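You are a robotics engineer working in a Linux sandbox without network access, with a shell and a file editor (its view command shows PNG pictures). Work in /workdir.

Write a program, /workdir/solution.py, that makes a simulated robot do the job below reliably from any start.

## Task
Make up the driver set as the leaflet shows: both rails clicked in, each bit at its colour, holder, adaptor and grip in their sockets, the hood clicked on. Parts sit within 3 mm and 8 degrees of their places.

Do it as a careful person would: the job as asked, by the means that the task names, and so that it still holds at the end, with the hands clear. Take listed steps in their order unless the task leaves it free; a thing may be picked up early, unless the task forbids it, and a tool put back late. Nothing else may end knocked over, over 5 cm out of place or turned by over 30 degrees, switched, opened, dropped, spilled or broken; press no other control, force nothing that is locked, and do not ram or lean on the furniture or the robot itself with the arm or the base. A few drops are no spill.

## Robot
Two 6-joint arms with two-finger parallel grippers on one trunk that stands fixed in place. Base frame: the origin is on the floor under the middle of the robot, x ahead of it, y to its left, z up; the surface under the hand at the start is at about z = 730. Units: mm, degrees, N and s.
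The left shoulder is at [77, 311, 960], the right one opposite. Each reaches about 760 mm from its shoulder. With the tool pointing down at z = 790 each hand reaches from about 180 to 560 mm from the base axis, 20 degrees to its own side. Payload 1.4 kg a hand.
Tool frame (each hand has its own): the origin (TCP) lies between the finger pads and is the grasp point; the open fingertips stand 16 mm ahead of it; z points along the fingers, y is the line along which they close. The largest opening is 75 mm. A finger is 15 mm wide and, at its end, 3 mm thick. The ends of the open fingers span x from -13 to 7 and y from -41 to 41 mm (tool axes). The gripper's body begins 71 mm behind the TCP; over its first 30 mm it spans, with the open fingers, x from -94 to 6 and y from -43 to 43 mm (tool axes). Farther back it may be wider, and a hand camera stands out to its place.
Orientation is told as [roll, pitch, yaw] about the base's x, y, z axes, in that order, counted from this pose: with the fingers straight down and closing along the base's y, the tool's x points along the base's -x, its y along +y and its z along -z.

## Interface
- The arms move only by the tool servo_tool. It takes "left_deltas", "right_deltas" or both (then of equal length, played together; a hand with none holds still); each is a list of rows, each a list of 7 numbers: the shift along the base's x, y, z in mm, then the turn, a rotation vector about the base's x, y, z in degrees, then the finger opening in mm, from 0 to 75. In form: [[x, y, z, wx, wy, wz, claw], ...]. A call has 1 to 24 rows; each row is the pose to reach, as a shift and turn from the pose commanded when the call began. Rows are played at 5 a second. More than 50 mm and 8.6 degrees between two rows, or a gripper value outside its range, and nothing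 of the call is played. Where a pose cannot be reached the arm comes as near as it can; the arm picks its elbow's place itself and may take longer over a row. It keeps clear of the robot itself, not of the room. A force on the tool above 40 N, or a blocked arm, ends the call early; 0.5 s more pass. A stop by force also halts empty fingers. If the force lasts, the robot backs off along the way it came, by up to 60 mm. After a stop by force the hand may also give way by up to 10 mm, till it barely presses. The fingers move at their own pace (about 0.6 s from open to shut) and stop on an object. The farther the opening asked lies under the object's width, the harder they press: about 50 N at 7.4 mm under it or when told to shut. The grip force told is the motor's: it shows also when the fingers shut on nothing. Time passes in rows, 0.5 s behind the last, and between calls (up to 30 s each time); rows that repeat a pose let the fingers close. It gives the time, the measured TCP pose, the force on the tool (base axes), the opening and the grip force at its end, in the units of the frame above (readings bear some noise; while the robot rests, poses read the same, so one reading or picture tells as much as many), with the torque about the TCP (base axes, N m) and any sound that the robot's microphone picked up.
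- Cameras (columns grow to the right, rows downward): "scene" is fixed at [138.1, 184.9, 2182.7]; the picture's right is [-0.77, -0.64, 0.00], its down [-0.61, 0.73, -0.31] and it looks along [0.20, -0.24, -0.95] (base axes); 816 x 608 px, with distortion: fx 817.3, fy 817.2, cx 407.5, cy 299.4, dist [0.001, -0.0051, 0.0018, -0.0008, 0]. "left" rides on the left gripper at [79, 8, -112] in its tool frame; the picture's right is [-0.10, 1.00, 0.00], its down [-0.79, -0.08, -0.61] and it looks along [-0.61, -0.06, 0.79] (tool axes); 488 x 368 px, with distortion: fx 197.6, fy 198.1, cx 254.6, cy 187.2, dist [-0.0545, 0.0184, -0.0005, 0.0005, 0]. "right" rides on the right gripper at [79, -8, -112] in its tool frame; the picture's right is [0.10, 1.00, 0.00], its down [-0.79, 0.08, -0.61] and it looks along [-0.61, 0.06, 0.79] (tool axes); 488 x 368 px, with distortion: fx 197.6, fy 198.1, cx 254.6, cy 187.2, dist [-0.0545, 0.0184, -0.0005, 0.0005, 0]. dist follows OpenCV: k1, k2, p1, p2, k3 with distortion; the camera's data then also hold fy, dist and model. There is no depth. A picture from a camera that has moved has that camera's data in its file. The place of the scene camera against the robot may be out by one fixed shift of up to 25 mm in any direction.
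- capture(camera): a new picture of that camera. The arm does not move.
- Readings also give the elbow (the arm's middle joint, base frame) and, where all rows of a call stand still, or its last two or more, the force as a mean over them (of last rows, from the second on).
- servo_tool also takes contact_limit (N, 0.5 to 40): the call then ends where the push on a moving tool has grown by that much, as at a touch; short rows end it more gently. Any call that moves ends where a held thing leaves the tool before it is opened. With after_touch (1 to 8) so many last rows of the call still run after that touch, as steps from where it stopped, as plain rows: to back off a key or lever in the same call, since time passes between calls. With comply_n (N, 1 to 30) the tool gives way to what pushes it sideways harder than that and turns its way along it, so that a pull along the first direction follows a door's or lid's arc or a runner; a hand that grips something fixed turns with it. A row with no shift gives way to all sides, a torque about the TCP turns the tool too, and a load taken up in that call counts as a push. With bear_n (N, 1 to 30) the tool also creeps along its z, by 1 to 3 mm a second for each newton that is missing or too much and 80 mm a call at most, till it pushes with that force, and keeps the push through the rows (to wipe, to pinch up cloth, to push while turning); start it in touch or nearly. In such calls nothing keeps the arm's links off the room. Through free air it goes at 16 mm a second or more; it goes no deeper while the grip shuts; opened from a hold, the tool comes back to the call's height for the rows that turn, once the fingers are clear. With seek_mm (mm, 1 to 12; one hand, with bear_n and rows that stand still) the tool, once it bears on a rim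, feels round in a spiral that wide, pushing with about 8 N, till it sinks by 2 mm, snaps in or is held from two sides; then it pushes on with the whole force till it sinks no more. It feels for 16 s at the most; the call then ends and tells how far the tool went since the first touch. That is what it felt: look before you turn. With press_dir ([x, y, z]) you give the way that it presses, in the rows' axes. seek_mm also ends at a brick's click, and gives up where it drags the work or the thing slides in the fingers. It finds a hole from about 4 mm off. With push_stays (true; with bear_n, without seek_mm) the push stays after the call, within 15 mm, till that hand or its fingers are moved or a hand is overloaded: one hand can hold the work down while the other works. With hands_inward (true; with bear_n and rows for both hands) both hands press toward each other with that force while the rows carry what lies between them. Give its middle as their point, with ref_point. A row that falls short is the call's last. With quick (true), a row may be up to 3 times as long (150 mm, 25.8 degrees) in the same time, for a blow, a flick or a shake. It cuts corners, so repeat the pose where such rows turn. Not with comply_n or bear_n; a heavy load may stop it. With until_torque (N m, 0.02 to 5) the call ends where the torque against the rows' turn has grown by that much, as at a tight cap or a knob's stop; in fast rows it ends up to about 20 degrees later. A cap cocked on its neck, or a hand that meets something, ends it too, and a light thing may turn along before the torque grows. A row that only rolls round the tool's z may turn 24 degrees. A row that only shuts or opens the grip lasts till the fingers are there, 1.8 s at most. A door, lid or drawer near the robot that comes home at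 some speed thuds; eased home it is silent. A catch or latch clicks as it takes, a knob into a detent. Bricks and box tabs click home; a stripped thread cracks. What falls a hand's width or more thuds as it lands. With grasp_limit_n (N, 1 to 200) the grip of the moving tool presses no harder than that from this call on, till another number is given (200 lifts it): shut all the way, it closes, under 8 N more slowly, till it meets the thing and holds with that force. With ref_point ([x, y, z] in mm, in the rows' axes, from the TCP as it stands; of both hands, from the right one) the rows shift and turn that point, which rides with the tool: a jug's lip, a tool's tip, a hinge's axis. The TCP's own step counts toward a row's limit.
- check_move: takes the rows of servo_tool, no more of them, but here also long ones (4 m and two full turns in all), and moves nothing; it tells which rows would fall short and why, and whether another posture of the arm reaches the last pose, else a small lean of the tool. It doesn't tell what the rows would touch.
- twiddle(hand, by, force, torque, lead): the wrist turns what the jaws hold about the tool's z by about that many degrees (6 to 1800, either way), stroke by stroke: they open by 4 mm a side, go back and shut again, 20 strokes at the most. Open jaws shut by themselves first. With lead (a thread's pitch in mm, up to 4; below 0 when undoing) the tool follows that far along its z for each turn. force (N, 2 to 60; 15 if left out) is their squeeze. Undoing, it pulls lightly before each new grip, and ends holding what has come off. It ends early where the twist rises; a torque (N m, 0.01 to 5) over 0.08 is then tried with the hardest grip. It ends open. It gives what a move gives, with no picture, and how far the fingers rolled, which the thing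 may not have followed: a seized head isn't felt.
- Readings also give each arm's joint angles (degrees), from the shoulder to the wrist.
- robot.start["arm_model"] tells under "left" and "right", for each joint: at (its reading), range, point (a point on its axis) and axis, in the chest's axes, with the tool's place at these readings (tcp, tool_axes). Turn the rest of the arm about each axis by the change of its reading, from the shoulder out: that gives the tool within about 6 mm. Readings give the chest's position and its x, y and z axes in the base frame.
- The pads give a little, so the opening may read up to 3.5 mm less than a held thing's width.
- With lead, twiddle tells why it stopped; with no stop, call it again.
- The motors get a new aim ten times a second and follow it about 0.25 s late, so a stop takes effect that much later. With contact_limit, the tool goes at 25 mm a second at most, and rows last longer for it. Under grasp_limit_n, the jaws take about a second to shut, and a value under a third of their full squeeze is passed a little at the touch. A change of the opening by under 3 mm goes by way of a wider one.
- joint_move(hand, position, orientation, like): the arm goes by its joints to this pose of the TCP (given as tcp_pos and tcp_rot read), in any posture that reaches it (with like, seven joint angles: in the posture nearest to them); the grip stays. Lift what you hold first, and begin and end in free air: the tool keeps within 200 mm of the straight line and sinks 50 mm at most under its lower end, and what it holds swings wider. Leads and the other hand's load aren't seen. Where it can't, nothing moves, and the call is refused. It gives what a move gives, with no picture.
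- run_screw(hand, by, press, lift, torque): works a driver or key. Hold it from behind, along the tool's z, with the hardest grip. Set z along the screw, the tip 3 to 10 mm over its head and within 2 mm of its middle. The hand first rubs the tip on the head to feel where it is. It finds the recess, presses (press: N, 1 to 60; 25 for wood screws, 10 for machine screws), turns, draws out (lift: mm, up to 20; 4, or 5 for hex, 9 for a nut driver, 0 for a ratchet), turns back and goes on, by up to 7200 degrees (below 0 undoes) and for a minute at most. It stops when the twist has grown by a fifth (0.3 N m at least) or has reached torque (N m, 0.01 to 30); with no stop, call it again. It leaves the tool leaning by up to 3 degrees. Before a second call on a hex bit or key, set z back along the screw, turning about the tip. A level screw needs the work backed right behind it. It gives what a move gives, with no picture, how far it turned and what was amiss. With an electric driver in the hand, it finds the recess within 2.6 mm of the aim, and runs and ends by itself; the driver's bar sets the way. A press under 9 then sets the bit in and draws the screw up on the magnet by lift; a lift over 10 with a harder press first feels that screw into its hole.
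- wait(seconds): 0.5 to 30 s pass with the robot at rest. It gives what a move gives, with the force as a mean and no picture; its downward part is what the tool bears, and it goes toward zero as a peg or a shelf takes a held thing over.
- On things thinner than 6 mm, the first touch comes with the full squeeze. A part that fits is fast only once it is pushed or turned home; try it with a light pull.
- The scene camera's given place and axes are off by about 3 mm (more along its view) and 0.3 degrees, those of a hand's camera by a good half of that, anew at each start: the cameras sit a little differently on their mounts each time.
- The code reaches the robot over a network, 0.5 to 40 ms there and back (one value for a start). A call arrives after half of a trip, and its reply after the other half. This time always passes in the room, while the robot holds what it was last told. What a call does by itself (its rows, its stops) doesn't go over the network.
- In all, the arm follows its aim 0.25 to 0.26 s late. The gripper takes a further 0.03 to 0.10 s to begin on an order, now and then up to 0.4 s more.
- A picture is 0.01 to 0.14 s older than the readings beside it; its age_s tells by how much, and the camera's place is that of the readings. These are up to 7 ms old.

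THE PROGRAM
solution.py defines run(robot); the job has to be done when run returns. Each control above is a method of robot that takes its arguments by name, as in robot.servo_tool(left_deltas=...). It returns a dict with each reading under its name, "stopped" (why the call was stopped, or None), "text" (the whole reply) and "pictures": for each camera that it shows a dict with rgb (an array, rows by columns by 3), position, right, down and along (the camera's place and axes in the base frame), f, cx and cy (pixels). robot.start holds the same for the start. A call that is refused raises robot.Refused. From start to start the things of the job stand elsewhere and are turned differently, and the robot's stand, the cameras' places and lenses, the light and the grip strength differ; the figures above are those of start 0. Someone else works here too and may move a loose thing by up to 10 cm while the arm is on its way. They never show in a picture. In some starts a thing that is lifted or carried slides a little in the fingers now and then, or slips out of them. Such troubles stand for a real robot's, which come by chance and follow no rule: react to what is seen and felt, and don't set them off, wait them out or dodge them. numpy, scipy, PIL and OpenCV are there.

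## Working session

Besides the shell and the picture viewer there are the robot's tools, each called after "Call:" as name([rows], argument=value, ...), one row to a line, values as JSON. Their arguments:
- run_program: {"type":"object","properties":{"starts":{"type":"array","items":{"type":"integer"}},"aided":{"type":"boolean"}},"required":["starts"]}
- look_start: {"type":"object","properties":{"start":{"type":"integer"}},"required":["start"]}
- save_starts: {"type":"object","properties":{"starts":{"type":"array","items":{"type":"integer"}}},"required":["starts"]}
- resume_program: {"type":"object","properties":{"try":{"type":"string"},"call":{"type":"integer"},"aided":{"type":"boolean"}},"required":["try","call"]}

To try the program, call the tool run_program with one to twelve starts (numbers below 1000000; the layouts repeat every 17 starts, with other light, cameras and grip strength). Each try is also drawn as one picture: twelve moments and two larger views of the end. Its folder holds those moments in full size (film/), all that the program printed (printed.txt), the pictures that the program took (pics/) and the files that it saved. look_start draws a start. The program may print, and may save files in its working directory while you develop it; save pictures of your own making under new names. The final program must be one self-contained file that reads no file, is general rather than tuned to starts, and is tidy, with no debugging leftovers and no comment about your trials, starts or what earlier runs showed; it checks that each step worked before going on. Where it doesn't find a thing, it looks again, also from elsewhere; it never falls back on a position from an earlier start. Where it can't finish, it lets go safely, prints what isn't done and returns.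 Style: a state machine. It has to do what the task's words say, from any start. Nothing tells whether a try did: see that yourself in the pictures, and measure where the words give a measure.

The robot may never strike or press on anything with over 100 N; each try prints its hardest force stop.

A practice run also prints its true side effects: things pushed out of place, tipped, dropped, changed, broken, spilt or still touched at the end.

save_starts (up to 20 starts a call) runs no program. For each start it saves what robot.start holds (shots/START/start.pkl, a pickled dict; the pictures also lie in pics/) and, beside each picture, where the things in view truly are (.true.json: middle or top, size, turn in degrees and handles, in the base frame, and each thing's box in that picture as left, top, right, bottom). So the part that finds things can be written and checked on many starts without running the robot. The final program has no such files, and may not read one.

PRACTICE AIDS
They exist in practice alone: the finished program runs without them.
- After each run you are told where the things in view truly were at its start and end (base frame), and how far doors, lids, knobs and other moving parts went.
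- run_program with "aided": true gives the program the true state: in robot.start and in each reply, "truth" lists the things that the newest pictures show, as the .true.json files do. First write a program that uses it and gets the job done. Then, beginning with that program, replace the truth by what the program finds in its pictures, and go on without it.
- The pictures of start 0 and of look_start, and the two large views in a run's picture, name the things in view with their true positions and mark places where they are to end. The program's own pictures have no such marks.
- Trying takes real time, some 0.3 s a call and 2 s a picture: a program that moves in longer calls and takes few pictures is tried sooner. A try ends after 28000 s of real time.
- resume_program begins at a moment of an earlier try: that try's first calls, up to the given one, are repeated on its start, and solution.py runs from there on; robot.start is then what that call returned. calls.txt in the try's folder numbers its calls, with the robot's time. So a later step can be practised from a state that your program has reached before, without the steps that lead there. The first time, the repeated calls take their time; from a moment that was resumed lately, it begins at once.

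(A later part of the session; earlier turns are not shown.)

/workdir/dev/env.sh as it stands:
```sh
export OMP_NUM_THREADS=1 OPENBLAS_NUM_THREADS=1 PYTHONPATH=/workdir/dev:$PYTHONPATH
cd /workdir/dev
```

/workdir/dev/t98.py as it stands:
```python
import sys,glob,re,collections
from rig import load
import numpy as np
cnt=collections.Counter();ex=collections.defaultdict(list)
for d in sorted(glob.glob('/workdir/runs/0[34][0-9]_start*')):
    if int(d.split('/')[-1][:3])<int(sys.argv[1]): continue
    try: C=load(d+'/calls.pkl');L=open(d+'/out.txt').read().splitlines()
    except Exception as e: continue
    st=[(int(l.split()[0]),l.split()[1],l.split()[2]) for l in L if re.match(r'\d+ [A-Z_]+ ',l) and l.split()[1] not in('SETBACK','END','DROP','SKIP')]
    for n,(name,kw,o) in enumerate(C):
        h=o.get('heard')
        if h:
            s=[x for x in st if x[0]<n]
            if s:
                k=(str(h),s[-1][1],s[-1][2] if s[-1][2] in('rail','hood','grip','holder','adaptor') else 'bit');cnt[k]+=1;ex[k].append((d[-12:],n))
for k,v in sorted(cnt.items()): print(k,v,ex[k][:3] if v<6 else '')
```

Call:
run_program(starts=[189,190,192,194], aided=true)

```text
start 189: the program ran to its end; ended at 800 s after 536 calls; force stops 0; side effects: bit rail is still touched; picture: runs/046_start189/film.png
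truly, at the start (base frame, mm): red collar bit middle [560.0, 230.0, 765.0], turned -90.0 degrees; orange collar bit middle [500.0, 190.0, 765.0], turned -90.0 degrees; yellow collar bit middle [560.0, 150.0, 765.0], turned -90.0 degrees; green collar bit middle [500.0, 270.0, 765.0], turned -90.0 degrees; blue collar bit middle [500.0, 150.0, 765.0], turned -90.0 degrees; purple collar bit middle [560.0, 190.0, 765.0], turned -90.0 degrees; pink collar bit middle [500.0, 230.0, 765.0], turned -90.0 degrees; white collar bit middle [560.0, 270.0, 765.0], turned -90.0 degrees; silver bit holder middle [485.0, -265.0, 767.0], turned -90.0 degrees; gold socket adaptor middle [411.0, -137.0, 752.0], turned 133.0 degrees; stubby grip middle [401.0, -331.0, 755.0], turned -176.0 degrees; bit rail middle [663.0, 7.0, 747.0], turned -8.0 degrees; bit rail middle [622.0, -50.0, 747.0], turned -19.0 degrees; clear hood middle [561.0, -298.0, 770.0], turned -73.0 degrees; driver case middle [520.0, -30.0, 749.0], turned -90.0 degrees; driver set board middle [560.0, -30.0, 742.0], turned -90.0 degrees
truly, at the end (base frame, mm): red collar bit middle [526.0, 51.0, 773.0], turned -91.0 degrees; orange collar bit middle [526.0, 29.0, 773.0], turned -90.0 degrees; yellow collar bit middle [527.0, 6.0, 773.0], turned -150.0 degrees; green collar bit middle [527.0, -15.0, 773.0], turned -150.0 degrees; blue collar bit middle [506.0, -4.0, 837.0], turned -172.0 degrees; purple collar bit middle [485.0, -8.0, 832.0], turned -171.0 degrees; pink collar bit middle [463.0, -11.0, 828.0], turned -178.0 degrees; white collar bit middle [393.0, 39.0, 736.0], turned -45.0 degrees; silver bit holder middle [485.0, -265.0, 767.0], turned -90.0 degrees; gold socket adaptor middle [411.0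, -137.0, 752.0], turned 133.0 degrees; stubby grip middle [401.0, -331.0, 755.0], turned -176.0 degrees; bit rail middle [471.0, 11.0, 831.0], turned -170.0 degrees; bit rail middle [526.0, 18.0, 753.0], turned 90.0 degrees; clear hood middle [561.0, -298.0, 770.0], turned -73.0 degrees; driver case middle [519.0, -29.0, 749.0], turned -90.0 degrees; driver set board middle [560.0, -30.0, 742.0], turned -90.0 degrees
Not in place: rail, green bit, blue bit, purple bit, pink bit, white bit, holder, adaptor, grip, hood

start 190: the program ran to its end; ended at 668 s after 529 calls; force stops 0; side effects: bit holder is still touched; picture: runs/046_start190/film.png
truly, at the start (base frame, mm): red collar bit middle [510.0, 130.0, 765.0], turned -90.0 degrees; orange collar bit middle [450.0, 90.0, 765.0], turned -90.0 degrees; yellow collar bit middle [510.0, 50.0, 765.0], turned -90.0 degrees; green collar bit middle [450.0, 170.0, 765.0], turned -90.0 degrees; blue collar bit middle [450.0, 50.0, 765.0], turned -90.0 degrees; purple collar bit middle [510.0, 90.0, 765.0], turned -90.0 degrees; pink collar bit middle [450.0, 130.0, 765.0], turned -90.0 degrees; white collar bit middle [510.0, 170.0, 765.0], turned -90.0 degrees; silver bit holder middle [435.0, -365.0, 767.0], turned -90.0 degrees; gold socket adaptor middle [400.0, -343.0, 762.0], turned 88.0 degrees; stubby grip middle [394.0, -467.0, 765.0], turned 48.0 degrees; bit rail middle [573.0, -48.0, 747.0], turned -105.0 degrees; bit rail middle [627.0, -194.0, 747.0], turned -168.0 degrees; clear hood middle [578.0, -400.0, 770.0], turned 150.0 degrees; blue plug middle [458.0, 572.0, 736.0], turned -90.0 degrees; driver case middle [470.0, -130.0, 749.0], turned -90.0 degrees
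truly, at the end (base frame, mm): red collar bit middle [477.0, -50.0, 773.0], turned -92.0 degrees; orange collar bit middle [476.0, -72.0, 773.0], turned -92.0 degrees; yellow collar bit middle [476.0, -95.0, 773.0], turned -29.0 degrees; green collar bit middle [477.0, -116.0, 773.0], turned -30.0 degrees; blue collar bit middle [476.0, -145.0, 773.0], turned -29.0 degrees; purple collar bit middle [476.0, -167.0, 773.0], turned -29.0 degrees; pink collar bit middle [476.0, -189.0, 773.0], turned -29.0 degrees; white collar bit middle [476.0, -210.0, 773.0], turned -91.0 degrees; silver bit holder middle [436.0, -365.0, 848.0], turned -90.0 degrees; gold socket adaptor middle [400.0, -343.0, 762.0], turned 88.0 degrees; stubby grip middle [394.0, -467.0, 765.0], turned 48.0 degrees; bit rail middle [476.0, -178.0, 753.0], turned -90.0 degrees; bit rail middle [477.0, -84.0, 753.0], turned -90.0 degrees; clear hood middle [578.0, -400.0, 770.0], turned 150.0 degrees; driver case middle [469.0, -131.0, 749.0], turned -90.0 degrees; driver set board middle [510.0, -130.0, 742.0], turned -90.0 degrees
Not in place: holder, adaptor, grip, hood

start 192: the program ran to its end; ended at 794 s after 546 calls; force stops 0; side effects: purple bit is still touched; picture: runs/046_start192/film.png
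truly, at the start (base frame, mm): red collar bit middle [560.0, 180.0, 765.0], turned -90.0 degrees; orange collar bit middle [500.0, 140.0, 765.0], turned -90.0 degrees; yellow collar bit middle [560.0, 100.0, 765.0], turned -90.0 degrees; green collar bit middle [500.0, 220.0, 765.0], turned -90.0 degrees; blue collar bit middle [500.0, 100.0, 765.0], turned -90.0 degrees; purple collar bit middle [560.0, 140.0, 765.0], turned -90.0 degrees; pink collar bit middle [500.0, 180.0, 765.0], turned -90.0 degrees; white collar bit middle [560.0, 220.0, 765.0], turned -90.0 degrees; silver bit holder middle [485.0, -315.0, 767.0], turned -90.0 degrees; gold socket adaptor middle [386.0, -280.0, 752.0], turned 68.0 degrees; stubby grip middle [440.0, -424.0, 765.0], turned -9.0 degrees; bit rail middle [674.0, -15.0, 747.0], turned 30.0 degrees; bit rail middle [667.0, -236.0, 747.0], turned -88.0 degrees; clear hood middle [576.0, -318.0, 770.0], turned -105.0 degrees; driver case middle [520.0, -80.0, 749.0], turned -90.0 degrees; driver set board middle [560.0, -80.0, 742.0], turned -90.0 degrees
truly, at the end (base frame, mm): red collar bit middle [526.0, -1.0, 773.0], turned -93.0 degrees; orange collar bit middle [527.0, -23.0, 773.0], turned -152.0 degrees; yellow collar bit middle [526.0, -45.0, 773.0], turned -28.0 degrees; green collar bit middle [527.0, -67.0, 773.0], turned -89.0 degrees; blue collar bit middle [526.0, -95.0, 773.0], turned -88.0 degrees; purple collar bit middle [560.0, 140.0, 833.0], turned -89.0 degrees; pink collar bit middle [500.0, 180.0, 765.0], turned -90.0 degrees; white collar bit middle [560.0, 220.0, 765.0], turned -90.0 degrees; silver bit holder middle [485.0, -315.0, 767.0], turned -90.0 degrees; gold socket adaptor middle [386.0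, -280.0, 752.0], turned 68.0 degrees; stubby grip middle [440.0, -424.0, 765.0], turned -9.0 degrees; bit rail middle [526.0, -34.0, 753.0], turned -90.0 degrees; bit rail middle [526.0, -128.0, 753.0], turned 90.0 degrees; clear hood middle [575.0, -320.0, 770.0], turned -105.0 degrees; driver set board middle [560.0, -80.0, 742.0], turned -90.0 degrees; driver case middle [519.0, -81.0, 749.0], turned -90.0 degrees
Not in place: purple bit, pink bit, white bit, holder, adaptor, grip, hood

start 194: the program ran to its end; ended at 748 s after 524 calls; force stops 0; side effects: green bit is still touched; picture: runs/046_start194/film.png
truly, at the start (base frame, mm): red collar bit middle [510.0, 280.0, 765.0], turned -90.0 degrees; orange collar bit middle [450.0, 240.0, 765.0], turned -90.0 degrees; yellow collar bit middle [510.0, 200.0, 765.0], turned -90.0 degrees; green collar bit middle [450.0, 320.0, 765.0], turned -90.0 degrees; blue collar bit middle [450.0, 200.0, 765.0], turned -90.0 degrees; purple collar bit middle [510.0, 240.0, 765.0], turned -90.0 degrees; pink collar bit middle [450.0, 280.0, 765.0], turned -90.0 degrees; white collar bit middle [510.0, 320.0, 765.0], turned -90.0 degrees; silver bit holder middle [435.0, -215.0, 767.0], turned -90.0 degrees; gold socket adaptor middle [413.0, -173.0, 762.0], turned -117.0 degrees; stubby grip middle [437.0, -410.0, 740.0], turned -2.0 degrees; bit rail middle [644.0, 75.0, 747.0], turned 66.0 degrees; bit rail middle [620.0, -106.0, 747.0], turned 58.0 degrees; clear hood middle [587.0, -283.0, 770.0], turned -46.0 degrees; driver case middle [470.0, 20.0, 749.0], turned -90.0 degrees; driver set board middle [510.0, 20.0, 742.0], turned -90.0 degrees
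truly, at the end (base frame, mm): red collar bit middle [476.0, 101.0, 773.0], turned 91.0 degrees; orange collar bit middle [476.0, 79.0, 773.0], turned 89.0 degrees; yellow collar bit middle [477.0, 57.0, 773.0], turned -90.0 degrees; green collar bit middle [476.0, 35.0, 775.0], turned -90.0 degrees; blue collar bit middle [476.0, 7.0, 773.0], turned 30.0 degrees; purple collar bit middle [476.0, -15.0, 773.0], turned -90.0 degrees; pink collar bit middle [476.0, -38.0, 773.0], turned -90.0 degrees; white collar bit middle [477.0, -59.0, 773.0], turned -90.0 degrees; silver bit holder middle [435.0, -215.0, 767.0], turned -90.0 degrees; gold socket adaptor middle [413.0, -173.0, 762.0], turned -117.0 degrees; stubby grip middle [437.0, -410.0, 740.0], turned -2.0 degrees; bit rail middle [476.0, 68.0, 753.0], turned 91.0 degrees; bit rail middle [476.0, -26.0, 753.0], turned 90.0 degrees; clear hood middle [587.0, -283.0, 770.0], turned -46.0 degrees; driver case middle [469.0, 21.0, 749.0], turned -90.0 degrees; driver set board middle [510.0, 20.0, 742.0], turned -90.0 degrees
Not in place: green bit, white bit, holder, adaptor, grip, hood
```

```bash
. /workdir/dev/env.sh; python3 t100.py 46 | cut -c1-260; python3 t98.py 46; for s in 189 190 192 194; do echo $s; grep -n "RELATCH\|SETBACK\|check rail\|FAKE\|END" ../runs/046_start$s/out.txt | cut -c1-150; done
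```

```text
38 bits; with back-off 13 with twist 4
{('l', -180, False): [4, 0], ('l', -160, False): [1, 0], ('l', 60, True): [1, 0], ('l', 80, False): [2, 0], ('l', 100, False): [10, 4], ('l', 100, True): [1, 0], ('l', 120, True): [1, 0], ('l', 160, False): [5, 2], ('l', 160, True): [1, 0], ('r', -180, False):
046_start189 417 white l 165 12 B 12 12 t2 -0 -1 SET
046_start190 148 orange l 106 12 B 6 0 LET
046_start190 249 blue r -74 12 B 12 B 3 0 LET
046_start190 304 purple r -89 11 B 2 -1 LET
046_start190 368 white r -179 12 B 1 -0 -0 SET
046_start190 470 white r -90 13 B 3 1 1 1 1 LET
046_start192 243 yellow r -89 12 B 2 0 LET
046_start192 305 green l 179 12 B 12 12 t12 t12 t12 t12 t12 t12 t12 t12 t12 t12 t12 t12 t12 t12 B 11 -0 -0 -1 SET
046_start192 435 green r -88 12 B 11 11 t-0 -0 -1 -1 LET
046_start192 496 blue r -163 11 B 2 -0 LET
046_start194 268 purple l 105 12 B 1 LET
046_start194 312 pink l 105 12 B 5 1 LET
046_start194 351 white l 105 11 B 11 11 t11 t11 t11 t11 t11 t11 t11 t11 t11 t11 t11 t12 t11 t12 B 11 11 t9 t4 4 4 4 4 SET

('pop', 'LET_GO', 'bit') 4 [('046_start189', 170), ('046_start190', 177), ('046_start192', 222)]
('pop', 'RECOVER', 'bit') 2 [('046_start189', 451), ('046_start194', 442)]
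('snap', 'CLICK_IN', 'rail') 8 
('snap', 'SLIP_IN', 'bit') 1 [('046_start194', 451)]
189
190:170 FAKE POP
194:173 RELATCH orange bit left
196:175 check rail [3.2 0.29 -0.06 -0.00] 115.00 0.94
198:178 check rail [3.5 0.83 0.30 -0.78] 128.00 0.97
391:386 SETBACK stopped in row 3 (left hand): the arm was blocked; the commanded pose is now the measured one
414:410 SETBACK stopped in row 4 (left hand): the arm was blocked; the commanded pose is now the measured one
448:448 SETBACK stopped in row 3 (left hand): the arm was blocked; the commanded pose is now the measured one
464:469 RELATCH white bit left
467:471 check rail [2.7 0.72 -0.16 -0.38] 101.00 0.81
469:474 check rail [0.09 -0.13 0.24 -1.27] 104.00 0.20
588:536 END cpu 109 real 1105
190
195:177 FAKE POP
199:180 RELATCH orange bit left
201:184 check rail [3.5 0.18 -0.02 -0.19] 115.00 0.98
203:186 check rail [3.5 0.47 -0.01 -0.50] 130.00 0.97
436:401 SETBACK stopped in row 3 (right hand): the arm was blocked; the commanded pose is now the measured one
457:423 SETBACK stopped in row 3 (right hand): the arm was blocked; the commanded pose is now the measured one
478:443 SETBACK stopped in row 3 (right hand): the arm was blocked; the commanded pose is now the measured one
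568:529 END cpu 48 real 975
192
85:50 SETBACK the jaws are empty
265:222 FAKE POP
269:225 RELATCH orange bit left
271:229 check rail [3.4 0.58 0.27 -0.62] 118.00 0.94
273:231 check rail [3.5 0.64 0.01 -0.44] 126.00 0.99
344:298 SETBACK stopped in row 4 (left hand): the arm was blocked; the commanded pose is now the measured one
421:380 SETBACK stopped in row 3 (left hand): the arm was blocked; the commanded pose is now the measured one
444:406 SETBACK stopped in row 3 (left hand): the arm was blocked; the commanded pose is now the measured one
576:546 END cpu 67 real 1102
194
199:166 FAKE POP
203:169 RELATCH orange bit left
205:171 check rail [3.2 0.32 0.12 -0.24] 114.00 0.97
207:173 check rail [3.4 0.30 -0.16 0.18] 131.00 0.97
481:439 SETBACK stopped in row 4 (left hand): the arm was blocked; the commanded pose is now the measured one
516:472 RELATCH white bit left
518:474 check rail [2.9 0.63 -0.07 -0.77] 97.00 0.96
520:476 check rail [3.0 0.30 0.14 0.12] 100.00 0.95
569:524 END cpu 58 real 1121
```

```bash
cd /workdir; cat dev/var.txt; cat dev/limit.txt; grep -n "press_home\|def recover\|def relatch\|RELATCH\|clicked" src/*.py
```

```text
dict(bias=(1.2,2.3),until='holder',pop=['orange bit'])
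dict(setbacks=5,calls=750,real=1100)
src/34_kinds.py:37:        self.found = self.seated = self.askew = self.keyed = self.racked = self.press_home = False
src/50_arm.py:94:    def clicked(self):
src/50_arm.py:95:        """Whether the rail or hood in this hand has clicked in. To lift it then would lift the case."""
src/50_arm.py:198:            if left @ left - best[0] < near ** 2 or self.clicked:
src/80_hands.py:105:            if length(weights @ wish) < 5 * near or arm.clicked:
src/90_job.py:25:    RELATCH = "see to a catch that has popped open"
src/90_job.py:96:            return State.RELATCH
src/90_job.py:292:        if arm.clicked:
src/90_job.py:333:            if part.press_home and "snap" not in self.arm.heard:
src/90_job.py:353:        if height > 3.5 and not arm.clicked:
src/90_job.py:356:            if arm.clicked or height > 3.5:
src/90_job.py:360:        return State.LET_GO if arm.clicked else State.BACK_OFF
src/90_job.py:417:    def recover(self):
src/90_job.py:422:            if arm.clicked:
src/90_job.py:438:    def relatch(self):
src/90_job.py:445:            bit.seated, bit.press_home = False, True
```

```bash
cd /workdir; diff src_v034/90_job.py src/90_job.py; for f in src/*.py; do cmp $f src_v034/$(basename $f); done; wc -l src/*.py
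```

```text
24a25
>     RELATCH = "see to a catch that has popped open"
91c92,96
<         self.heed_catches()
---
>         heard = "".join(arm.heard for arm in self.hands.arms)
>         for arm in self.hands.arms:
>             arm.heard = ""
>         if "pop" in heard:
>             return State.RELATCH
105,113d109
<     def heed_catches(self):
<         """A catch that has popped open has to be pressed home again: the hood's, or a rail's by its last bit."""
<         if any("pop" in arm.heard for arm in self.hands.arms):
<             last_bits = {part.rail: part for part in self.parts if part.rail is not None}
<             for part in [self.hood] if self.hood.seated else last_bits.values():
<                 part.seated, part.press_home = False, True
<         for arm in self.hands.arms:
<             arm.heard = ""
< 
273a270
>         along, across = (along, across) + aim_bias(self.part)  #D
314c311,312
<         """Lets a round part into its hole; a six-sided foot that sticks at the start is twisted till it drops."""
---
>         """Lets a round part into its hole; a six-sided foot that sticks at the start is twisted till it drops.
>         One that has sunk in deep is not twisted much more, nor pulled out: it may have jammed in its rail."""
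319,321c317,322
<         square = not part.lead_in or (part.keyed and (part.tries == 1 or less + more < 3))
<         mouth = part.entry + (0.7 if self.probe else -1)         # at first it has to be plainly in the hole
<         while mouth > height > part.entry / 2:
---
>         fresh = part.keyed and part.tries == 1
>         square = fresh or not part.lead_in or (part.keyed and less + more < 3)
>         fresh = fresh and not generous(part)  #D
>         mouth = part.entry + (0.7 if self.probe > 5 * fresh else -1)    # at first it has to be plainly in the hole
>         before, deep = np.inf, max(height - 3.5, part.entry / 2)
>         while min(mouth, before - 2.5) > height > part.entry / 2:
323,325c324
<             while height > max(before - 2.5, part.entry / 2):
<                 if not twists:
<                     return State.BACK_OFF
---
>             while twists and height > max(before - 2.5, part.entry / 2):
327c326,327
<         if height > part.entry / 2:
---
>                 twists = twists[:2] if height < deep else twists
>         if height > deep:
436a437,452
> 
>     def relatch(self):
>         """Has the hood pressed home again, or each rail by its last bit. A rail that has come out is begun anew."""
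>         if self.hood.seated:
>             self.hood.seated = False
>             return State.CHOOSE
>         last_bits = {part.rail: part for part in self.parts if part.rail is not None and part.rail.seated}
>         for bit in last_bits.values():
>             bit.seated, bit.press_home = False, True
>         for rail in last_bits:
>             arm = self.hands.look_at(rail.centre, 95)
>             if arm and any(told[0] < PRESENT for told in self.bench.check_seats(arm, [rail]).values()):
>                 for part in self.parts:
>                     if part.seated and rail in (part, part.rail):
>                         part.seated = part.found = False
>         return State.CHOOSE
src/05_dev.py src_v034/05_dev.py differ: byte 101, line 1
src/90_job.py src_v034/90_job.py differ: byte 996, line 25
     1 src/05_dev.py
   101 src/10_geom.py
   104 src/20_solid.py
   119 src/25_parts.py
   297 src/30_vision.py
   101 src/32_relief.py
   247 src/34_kinds.py
   293 src/36_finder.py
    82 src/40_chain.py
   256 src/50_arm.py
   282 src/60_bench.py
   172 src/70_plan.py
   107 src/80_hands.py
   485 src/90_job.py
  2647 total
```

```bash
cd /workdir; cat src/90_job.py
```

```text
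# ---------------------------------------------------------------------------------------------
# The job, as a state machine: each state is the method of its name, which returns the next state.
# ---------------------------------------------------------------------------------------------

class State(enum.Enum):
    LOCATE = "find the board"
    CHOOSE = "take up the next part"
    SURVEY = "look over the bench"
    FIND = "search for a part"
    EXAMINE = "tell which way up a rail lies"
    APPROACH = "go over the part"
    DRAW_IN = "draw a far part nearer"
    GRASP = "take the part"
    CARRY = "bring it over its place"
    LINE_UP = "set its foot in the rim"
    SLIP_IN = "let a round part into its hole"
    SQUARE_UP = "turn a six-sided foot square"
    CLICK_IN = "press a rail or the hood home"
    BACK_OFF = "lift a part that did not go in"
    SET_DOWN = "put it down to take it anew"
    LET_GO = "open the jaws and check"
    RECOVER = "get clear after a setback"
    RELATCH = "see to a catch that has popped open"
    INSPECT = "check all seats"
    FINISH = "park the hands"
    DONE = "return"


# Points on the board to look at: at first, where that shows least, and in a search of the whole table.
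SURVEY = [(10, 230), (140, 80), (140, -100), (-20, -140), (110, -290), (-60, -320)]
OUTSKIRTS = [(200, 0), (30, -380)]
TOUR = [(x, y) for x in (-140, 30, 200) for y in range(-420, 421, 140)]

# Where a part that misses its place is aimed in turn: along the pads and across them.
PROBES = [(0.3, 0), (1.6, 0), (-1.1, 0), (0.3, 0), (0.3, 1.2), (0.3, -1.2), (3, 0), (-2.6, 0)]

GRASP_WEIGHTS = np.diag([0.7, 0.7, 0.7, 0.25, 0.25, 0.15])      # how much each kind of error matters
PAD_GIVE = 1.45                             # by how much less than its width the jaws read a slim round part
HOVER = 3.0                                 # over a rim, while lining up
PRESENT, SEATED = 0.9, 2.8                  # how plainly a part has to show in its seat, and how near to it
MOST_TRIES, MOST_STATES = 24, 900           # for one part and for the job, before giving up
GRACE = 20                                  # states for putting a part down and getting clear after that


class Job:
    def __init__(self, robot):
        self.robot, self.bench = robot, Bench()
        self.hands = Hands(robot, self.bench)
        self.parts, self.hood = self.bench.parts, self.bench.parts[-1]
        self.part = self.arm = self.grasp_row = self.stroke = self.way = None
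        self.final = self.inspected = False
        self.probe = self.states = 0
        self.sights = collections.deque()   # what is still to be looked at: point, height, roll

    def run(self):
        state, grace = State.LOCATE, GRACE
        while state is not State.DONE and grace > 0:
            self.states += 1
            grace -= self.giving_up
            log(state.name, self.part and self.part.name, self.arm and self.arm.side)  #D
            try:
                state = getattr(self, state.name.lower())()
            except ValueError: import traceback; log("SETBACK CRASH", traceback.format_exc()); state = State.RECOVER  #D
            except Setback as trouble: log("SETBACK", trouble); state = State.RECOVER  #D
            except self.robot.Refused as trouble: log("SETBACK refused", trouble); state = State.RECOVER  #D
            except (Setback, self.robot.Refused, ValueError):       # the last: a fit that had nothing to go by
                state = State.RECOVER
            if halt(): break  #D
        undone = [part.name for part in self.parts if not part.seated]
        print("Not in place: " + ", ".join(undone) if undone else "The set is made up.")

    @property
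    def giving_up(self):
        return self.states > MOST_STATES or any(part.tries > MOST_TRIES and not part.seated for part in self.parts)

    def planner(self):
        return Planner(self.bench, self.hands.arms, self.part)

    def locate(self):
        """Finds the board from afar, by whichever camera shows it."""
        for camera in ("scene", "left", "right") * 2:
            if self.bench.locate(View(self.robot.capture(camera=camera)["pictures"][camera])):
                self.sights.extend((self.bench.on_board(x, y), 105, 0) for x, y in SURVEY)
                return State.CHOOSE
        return State.DONE

    def choose(self):
        """Takes up the next part in the leaflet's order, once it is known where everything is."""
        self.parts[:] = [part for part in self.parts if part.seated or part.tries <= MOST_TRIES - 2 or not VAR.get('drops') or log("SKIP", part.name)]  #D
        heard = "".join(arm.heard for arm in self.hands.arms)
        for arm in self.hands.arms:
            arm.heard = ""
        if "pop" in heard:
            return State.RELATCH
        waiting = [part for part in self.parts if not part.seated]
        if not waiting or self.giving_up:
            return State.FINISH
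        if self.sights:
            return State.SURVEY
        lost = [part for part in waiting if not part.found and not part.searches]
        self.part = self.bench.sought = (lost + waiting)[0]
        if not self.part.found:
            return State.FIND
        if isinstance(self.part, Rail) and self.part.unread:
            return State.EXAMINE
        return State.INSPECT if self.part is self.hood and not self.inspected else State.APPROACH

    def survey(self):
        """Looks at the next stretch of the bench from near by."""
        self.hands.look_at(*self.sights.popleft())
        if self.part is not None and self.part.found:
            self.sights.clear()
            self.part.searches = 0
        return State.CHOOSE

    def find(self):
        """Plans a search for the part: where it was last, around there, and then all over the table."""
        part, bench, last = self.part, self.bench, self.part.last_place
        if last is None:
            first = part.holes[::3] if part.racked else OUTSKIRTS[::1 if isinstance(part, Rail) else -1]
            points = [bench.on_board(x, y) for x, y in first + SURVEY]
        else:
            points = [np.r_[last[:2], bench.top] + turn(EZ * 90 * k) @ (55, 55, 0) * (k > 0) for k in range(5)]
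        points += sorted((bench.on_board(x, y) for x, y in TOUR), key=lambda point: length(point - points[0]))
        height, roll = ((100, 15), (95, -65), (125, -20), (95, 65))[part.finds % 4]
        self.sights.extend((point, height, roll) for point in points)
        part.tries += 1 + 4 * (part.searches > 0)
        part.searches, part.finds = part.searches + 1, part.finds + 1
        return State.SURVEY

    def examine(self):
        """Looks at a rail whose holes have not shown from several sides, to tell which way up it lies."""
        rail = self.part
        for roll in (0, 65, -65):
            if rail.found and rail.unread:
                self.hands.look_at(rail.centre, 90, roll, 60)
        return State.APPROACH if rail.found else State.CHOOSE

    def approach(self):
        """Brings a hand over the part and makes sure that it is still there and can be taken as planned."""
        part = self.part
        part.tries += 1
        planner = self.planner()
        self.stroke = planner.stroke()
        if self.stroke is not None:
            return State.DRAW_IN
        choice = planner.pick()
        if choice is None:
            part.found = False
            return State.CHOOSE
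        self.arm, self.grasp_row = choice
        tool, width, _, self.final, _ = self.grasp_row
        planned = part.frame
        log("  pick", self.arm.side, describe(part.frame @ tool), self.final, self.arm.solve(part.frame @ tool)[1])  #D
        self.hands.travel(self.arm, opened(planned @ tool, PICK_GAP), width + 2 * PICK_GAP)
        self.bench.look(self.arm)
        if not part.found or length(step_between(planned, part.frame)) > 14:
            return State.CHOOSE
        lifted = shifted(part.frame, EZ)[None]
        free = np.isfinite(self.planner().costs(self.arm, lifted, Grasps([self.grasp_row]), PICK_GAP)).all()
        return State.GRASP if free else State.CHOOSE

    def draw_in(self):
        """Draws a part that lies far off nearer, with the shut fingers hooked behind it."""
        self.arm, tool, shift = self.stroke
        arm, part, planned = self.arm, self.part, self.part.frame
        log("  stroke", arm.side, describe(part.frame @ tool), shift, arm.solve(part.frame @ tool)[1])  #D

        def goal():
            return shifted(part.frame @ tool, (HOOK + 4) * EZ)

        self.hands.travel(arm, goal(), 0)
        self.bench.look(arm)
        if part.found and length(step_between(planned, part.frame)) < 14:
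            part.strokes += 1
            self.hands.descend(arm, goal())
            self.hands.align(arm, goal, np.zeros(3), GRASP_WEIGHTS, 0.7, 2)
            end = shifted(part.frame @ tool, shift - EZ * length(shift) / 12)      # a hand that draws back rises
            arm.move([part.frame @ tool, end], CREEPING)
            log("  drawn", step_between(end, arm.true))  #D
            part.rivals = [(frame, False, 0) for frame in (shifted(part.frame, shift), part.frame)]
            part.frame = part.rivals[0][0]
            self.hands.rise(arm)
            self.bench.look(arm)
        return State.CHOOSE

    def grasp(self):
        """Shuts the jaws on the part and lifts it."""
        arm, part, (tool, width, *_) = self.arm, self.part, self.grasp_row
        part.misses.append((arm.side, tool))

        def goal(back=0.0):
            ready = opened(part.frame @ tool, PICK_GAP)
            return shifted(ready, back * upward(ready))

        points = hand_at(goal()[None], [arm.claw])[0]
        on_floor = (points[:, 2] - self.bench.ground.under(points)).min() < 1.5
        stand_off = RUN_IN * abs(goal()[2, 1]) * on_floor       # sloping jaws come to the floor short of the part
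        self.hands.descend(arm, goal(stand_off))
        if self.hands.align(arm, lambda: goal(stand_off), np.zeros(3), GRASP_WEIGHTS, 0.5, 3) > 3:
            raise Setback("the hand did not get to the part")
        closing = step_between(goal(), part.frame @ tool)
        if on_floor:
            self.hands.feel_floor(arm, goal()[:3, 3] - 0.6 * closing[:3] * (1, 1, 0))
        if length(closing) > 2:
            arm.press(arm.true[:3, 3], closing, FLOOR_PUSH * on_floor, width)
        arm.set_claw(0)
        if on_floor:
            off, along = arm.true[:3, 3] - (part.frame @ tool)[:3, 3], unit(np.cross(arm.true[:3, 1], EZ))
            part.frame = shifted(part.frame, off - along * (along @ off))
        self.check_kind()
        held = inverse(arm.true) @ part.frame
        by_edges = arm.opening > part.width + 0.6
        part.frame = part.anchor = shifted(held, -EY * carry(held, part.middle)) if by_edges else part.squared(held)
        part.set_held(True)
        part.askew, arm.load, self.probe = False, part, 0
        log("  shut", arm.opening, part.frame[:3, 3])  #D
        self.check_load()
        self.hands.rise(arm)
        self.check_load()
        self.bench.look(arm)
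        log("  lifted", arm.opening)  #D
        part.misses.pop()
        return State.CARRY

    def check_kind(self):
        """Tells from the width between the jaws whether they have the part, and which way round."""
        arm, part = self.arm, self.part
        if isinstance(part, Rail):
            if arm.opening > part.width:
                raise Setback("the jaws hold the rail by its edges")
            part.turn_right(lambda frame: abs(part.breadth(inverse(arm.true) @ frame) - arm.opening - 1) < 1)
        elif part.lead_in and 0.5 < abs(arm.opening + PAD_GIVE - part.width) < 4 and len(part.refuted) < 4:
            self.bench.refute(part, arm.opening + PAD_GIVE)
            raise Setback("the jaws have something of another width")

    def check_load(self):
        arm, part = self.arm, self.arm.load
        if arm.opening < part.breadth(part.frame) - 6:
            part.lost_at, part.frame, arm.load = arm.true[:3, 3], None, None
            part.found = part.keyed = False
            part.set_held(False)
            raise Setback("the jaws are empty")

    def carry(self):
        """Takes the part over its seat, or over a place where it can be taken anew."""
        arm, part = self.arm, self.part
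        self.way = self.planner().delivery(arm, self.final and not self.giving_up)
        if self.way is None:
            raise Setback("there is no room for the part")
        planned = part.frame
        log("  way", self.way.cost, "seat" if self.way.rest is None else carry(inverse(self.bench.board.frame), self.way.rest[:3, 3]), describe(self.way.release @ inverse(planned)), arm.solve(self.way.release @ inverse(planned))[1])  #D
        self.hands.travel(arm, self.way.release @ inverse(planned))
        self.check_load()
        placed = self.bench.look(arm)
        if length(step_between(planned, part.frame)) > 3.5:
            return State.CARRY
        if self.way.rest is not None:
            return State.SET_DOWN
        if not placed:
            raise Setback("the picture does not show the case")
        self.hands.descend(arm, self.over_rim(HOVER + 1))
        return State.LINE_UP

    def seat(self):
        """Where the held part is aimed: at its seat, or a little beside it once it has missed."""
        along, across = np.multiply(PROBES[self.probe], max(1, self.part.span / 110))
        along, across = (along, across) + aim_bias(self.part)  #D
        heading = turn(EZ * azimuth(self.arm.true[:, 1]))
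        return shifted(self.bench.nearest_seat(self.part, self.way.release), heading @ (across, along, 0))

    def to_go(self):
        """The step from where the held part is to its seat."""
        return step_between(self.arm.true @ self.part.frame, self.seat())

    def slant(self):
        """The way up from the seat along the arc on which the shoulder lowers the part, for each mm of height."""
        swing = self.arm.swing(self.seat()[:3, 3])
        return swing / swing[2]

    def over_rim(self, height=HOVER):
        return shifted(self.seat(), EZ * self.part.entry + self.slant() * height) @ inverse(self.part.frame)

    def line_up(self):
        """Brings the part's foot just over the rim of its place and dips it in."""
        arm, part = self.arm, self.part
        weights = np.diag(part.weights)
        weights[:2, 2] = -part.weights[:2] * self.slant()[:2]
        left = self.hands.align(arm, self.over_rim, part.frame[:3, 3], weights, 0.22, 3)
        if arm.clicked:
            return State.CLICK_IN
        if left > 2.5:
            raise Setback("the part did not get over its place")
        arm.dip(self.seat()[:3, 3], -self.to_go()[2] - part.entry + 2.5)
        log("  dip ->", -self.to_go())  #D
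        return State.SLIP_IN if isinstance(part, Peg) else State.CLICK_IN

    def push(self, down, force, twist=0.0):
        """Pushes the held part down its seat's axis and tells how high over the seat it is then."""
        arm, part, step = self.arm, self.part, self.to_go().clip(-0.8, 0.8)
        step[2], step[5] = -down, step[5] if isinstance(part, Block) else twist
        arm.press((arm.true @ part.frame)[:3, 3], step, force)
        self.check_load()
        self.bench.look(arm, survey=False)
        log("  push", down, force, twist, "->", -self.to_go(), arm.force, arm.heard)  #D
        return -self.to_go()[2]

    def slip_in(self):
        """Lets a round part into its hole; a six-sided foot that sticks at the start is twisted till it drops.
        One that has sunk in deep is not twisted much more, nor pulled out: it may have jammed in its rail."""
        part = self.part
        height = self.push(5, 2)
        less, more, step = self.planner().room_to_twist(self.arm) if part.lead_in else (0, 0, 0)
        twists = [step] * more + [-step] * (more + min(less, 7 - more))
        fresh = part.keyed and part.tries == 1
        square = fresh or not part.lead_in or (part.keyed and less + more < 3)
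        fresh = fresh and not generous(part)  #D
        mouth = part.entry + (0.7 if self.probe > 5 * fresh else -1)    # at first it has to be plainly in the hole
        before, deep = np.inf, max(height - 3.5, part.entry / 2)
        while min(mouth, before - 2.5) > height > part.entry / 2:
            before, height = height, self.push(min(height, 6), 3)
            while twists and height > max(before - 2.5, part.entry / 2):
                height, square = self.push(2, 3, twists.pop(0)), False
                twists = twists[:2] if height < deep else twists
        if height > deep:
            return State.BACK_OFF
        for force in (3, 6):
            if height > 1.5:
                height = self.push(height + 0.5, force)
        for force in (10, 15, 21):
            if part.press_home and "snap" not in self.arm.heard:
                self.push(0, force)
        return State.LET_GO if square else State.SQUARE_UP

    def square_up(self):
        """Brings a six-sided foot to the middle of its play: it is turned to the end of it, where it slips in
        a light grip, and about half as far back."""
        less, more, step = self.planner().room_to_twist(self.arm)
        ahead = min(less + more, 4)
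        back = min(0.58 * ahead, self.part.slack / TWIST)
        self.arm.relax()
        self.arm.set_claw(0, SLIPPING_SQUEEZE)
        for twist in [-step] * (ahead - more) + [step] * ahead + [-step * back / 2] * 2:
            self.push(0, 0, twist)
        return State.LET_GO

    def click_in(self):
        """Presses a rail or the hood ever harder till it clicks, rocking it if it doesn't."""
        arm, part = self.arm, self.part
        height = self.push(-self.to_go()[2] + 0.5, 2)
        if height > 3.5 and not arm.clicked:
            height = self.push(2, 3)
        for force, along in ((6, 0), (10, 0), (15, 0), (21, 0), (27, 0), (20, 0.15), (20, -0.15), (30, 0)):
            if arm.clicked or height > 3.5:
                break
            arm.press(carry(arm.true @ part.frame, (along * part.size[0], 0, 0)), np.zeros(6), force)
            log("  press", force, along, arm.force, arm.heard)  #D
        return State.LET_GO if arm.clicked else State.BACK_OFF

    def back_off(self):
        """Lifts a part that did not go in, to try a little beside. When all of that fails it is taken anew."""
        arm = self.arm
        arm.relax()
        arm.move([shifted(arm.true, EZ * max(self.to_go()[2] + self.part.entry + HOVER + 1, 3))], CREEPING)
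        self.check_load()
        self.probe = (self.probe + 1) % len(PROBES)
        if not self.probe:
            self.final = False
            raise Setback("the part does not go in")
        return State.LINE_UP if self.probe % 3 else State.CARRY

    def set_down(self):
        """Stands the part on open ground, from where it is taken anew."""
        arm, part = self.arm, self.part

        def goal():
            return shifted(self.way.release, 1.5 * EZ) @ inverse(part.frame)

        part.cramped.append(self.way.rest[:3, 3])
        self.hands.descend(arm, goal())
        self.hands.align(arm, goal, part.frame[:3, 3], np.diag([0.2, 0.2, 0.3, 0.6, 0.6, 0.1]), 0.4, 2)
        part.cramped.pop()
        low = carry(arm.true @ part.frame, part.shape.cloud)[:, 2].min() - self.bench.ground.under(self.way.rest[:3, 3])
        arm.press(arm.true[:3, 3], (0, 0, -low - 0.5, 0, 0, 0), 1)
        return State.LET_GO

    def release(self):
        """Opens the jaws and notes where the part is left."""
        arm, part, seated = self.arm, self.part, self.way.rest is None
        arm.relax()
        if not seated:                      # pads that spring back from a full squeeze can flick a part over
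            arm.set_claw(0, LIGHT_SQUEEZE)
        frame, claw = arm.true @ part.frame, part.breadth(part.frame) + 2 * LEAVE_GAP
        part.seated = part.found = seated
        part.frame = frame if part.seated else pose(np.r_[frame[:2, 3], self.way.rest[2, 3]], self.way.rest[:3, :3])
        part.set_held(False)
        part.misses, part.rivals, arm.load = [], [(part.frame, False, 0)], None
        if isinstance(part, Rail):
            part.clues = [(frame[:3, 2], 0.5)]
        arm.set_claw(claw)

    def let_go(self):
        """Releases the part, draws the hand back and looks whether the part has stayed."""
        arm, part = self.arm, self.part
        self.release()
        if abs(arm.true[2, 1]) > 0.7:       # the lower finger slides out level from under a part that tips
            arm.move([shifted(arm.true, 14 * unit(upward(arm.true) * (1, 1, 0)))], CREEPING)
        self.hands.rise(arm)
        if self.bench.look(arm) and part.seated and isinstance(part, Peg):
            for told in self.bench.check_seats(arm, [part]).values():
                if told[0] < PRESENT or length(told[1:]) > SEATED:
                    return State.INSPECT
        return State.CHOOSE

    def recover(self):
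        """Gets the hands back into free air after a setback, and finds out whether the part is still held."""
        if self.part is not None and not self.sights:
            self.part.tries += 1
        for arm in self.hands.arms:
            if arm.clicked:
                self.release()
            if arm.adrift:
                arm.reset_aim(shifted(arm.true, 3 * EZ))
            if arm.load is not None:
                arm.set_claw(0)
                self.check_load()
            elif not arm.parked and self.part is not None:
                arm.set_claw(max(arm.claw, self.part.width + 2 * LEAVE_GAP))
            self.hands.rise(arm)
        if self.arm is None or self.arm.load is None:
            return State.INSPECT if isinstance(self.part, Peg) and self.part.frame is None else State.CHOOSE
        self.final = self.final and self.part.tries % 4 != 0
        self.bench.look(self.arm)
        return State.CARRY

    def relatch(self):
        """Has the hood pressed home again, or each rail by its last bit. A rail that has come out is begun anew."""
        if self.hood.seated:
            self.hood.seated = False
            return State.CHOOSE
        last_bits = {part.rail: part for part in self.parts if part.rail is not None and part.rail.seated}
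        for bit in last_bits.values():
            bit.seated, bit.press_home = False, True
        for rail in last_bits:
            arm = self.hands.look_at(rail.centre, 95)
            if arm and any(told[0] < PRESENT for told in self.bench.check_seats(arm, [rail]).values()):
                for part in self.parts:
                    if part.seated and rail in (part, part.rail):
                        part.seated = part.found = False
        return State.CHOOSE

    def inspect(self):
        """Looks the set over from three places. What is missing or stands proud has to be done again; a part that
        has slipped may have fallen into its seat."""
        pegs = [part for part in self.parts if isinstance(part, Peg)]
        verdicts = collections.defaultdict(list)
        for y in (60, 0, -60):
            arm = self.hands.look_at(self.bench.on_board(0, y), 95)
            expected = [peg for peg in pegs if peg.seated or (peg is self.part and not peg.found)]
            for part, told in self.bench.check_seats(arm, expected).items() if arm else []:
                verdicts[part].append(told)
        for part, told in verdicts.items():
            shows, *off = np.mean(sorted(told, key=lambda values: values[0])[-2:], axis=0)      # the two plainest
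            if shows > PRESENT:
                part.frame, part.found = shifted(self.bench.seat_of(part), off), True
            elif part.seated:
                part.found = False
            part.seated = shows > PRESENT and length(off) < SEATED
        self.inspected = all(part.seated for part in pegs)
        return State.CHOOSE

    def finish(self):
        """Leaves both hands empty and clear of the bench."""
        for arm in self.hands.arms:
            self.hands.park(arm)
        return State.DONE


def run(robot):
    robot = wrap(robot)  #D
    Job(robot).run()
    finish()  #D
def describe(T): return "l%d t%d" % (np.degrees(np.arctan2(-T[2, 0], -T[2, 2])), np.degrees(np.arcsin(T[2, 1])))  #D
```

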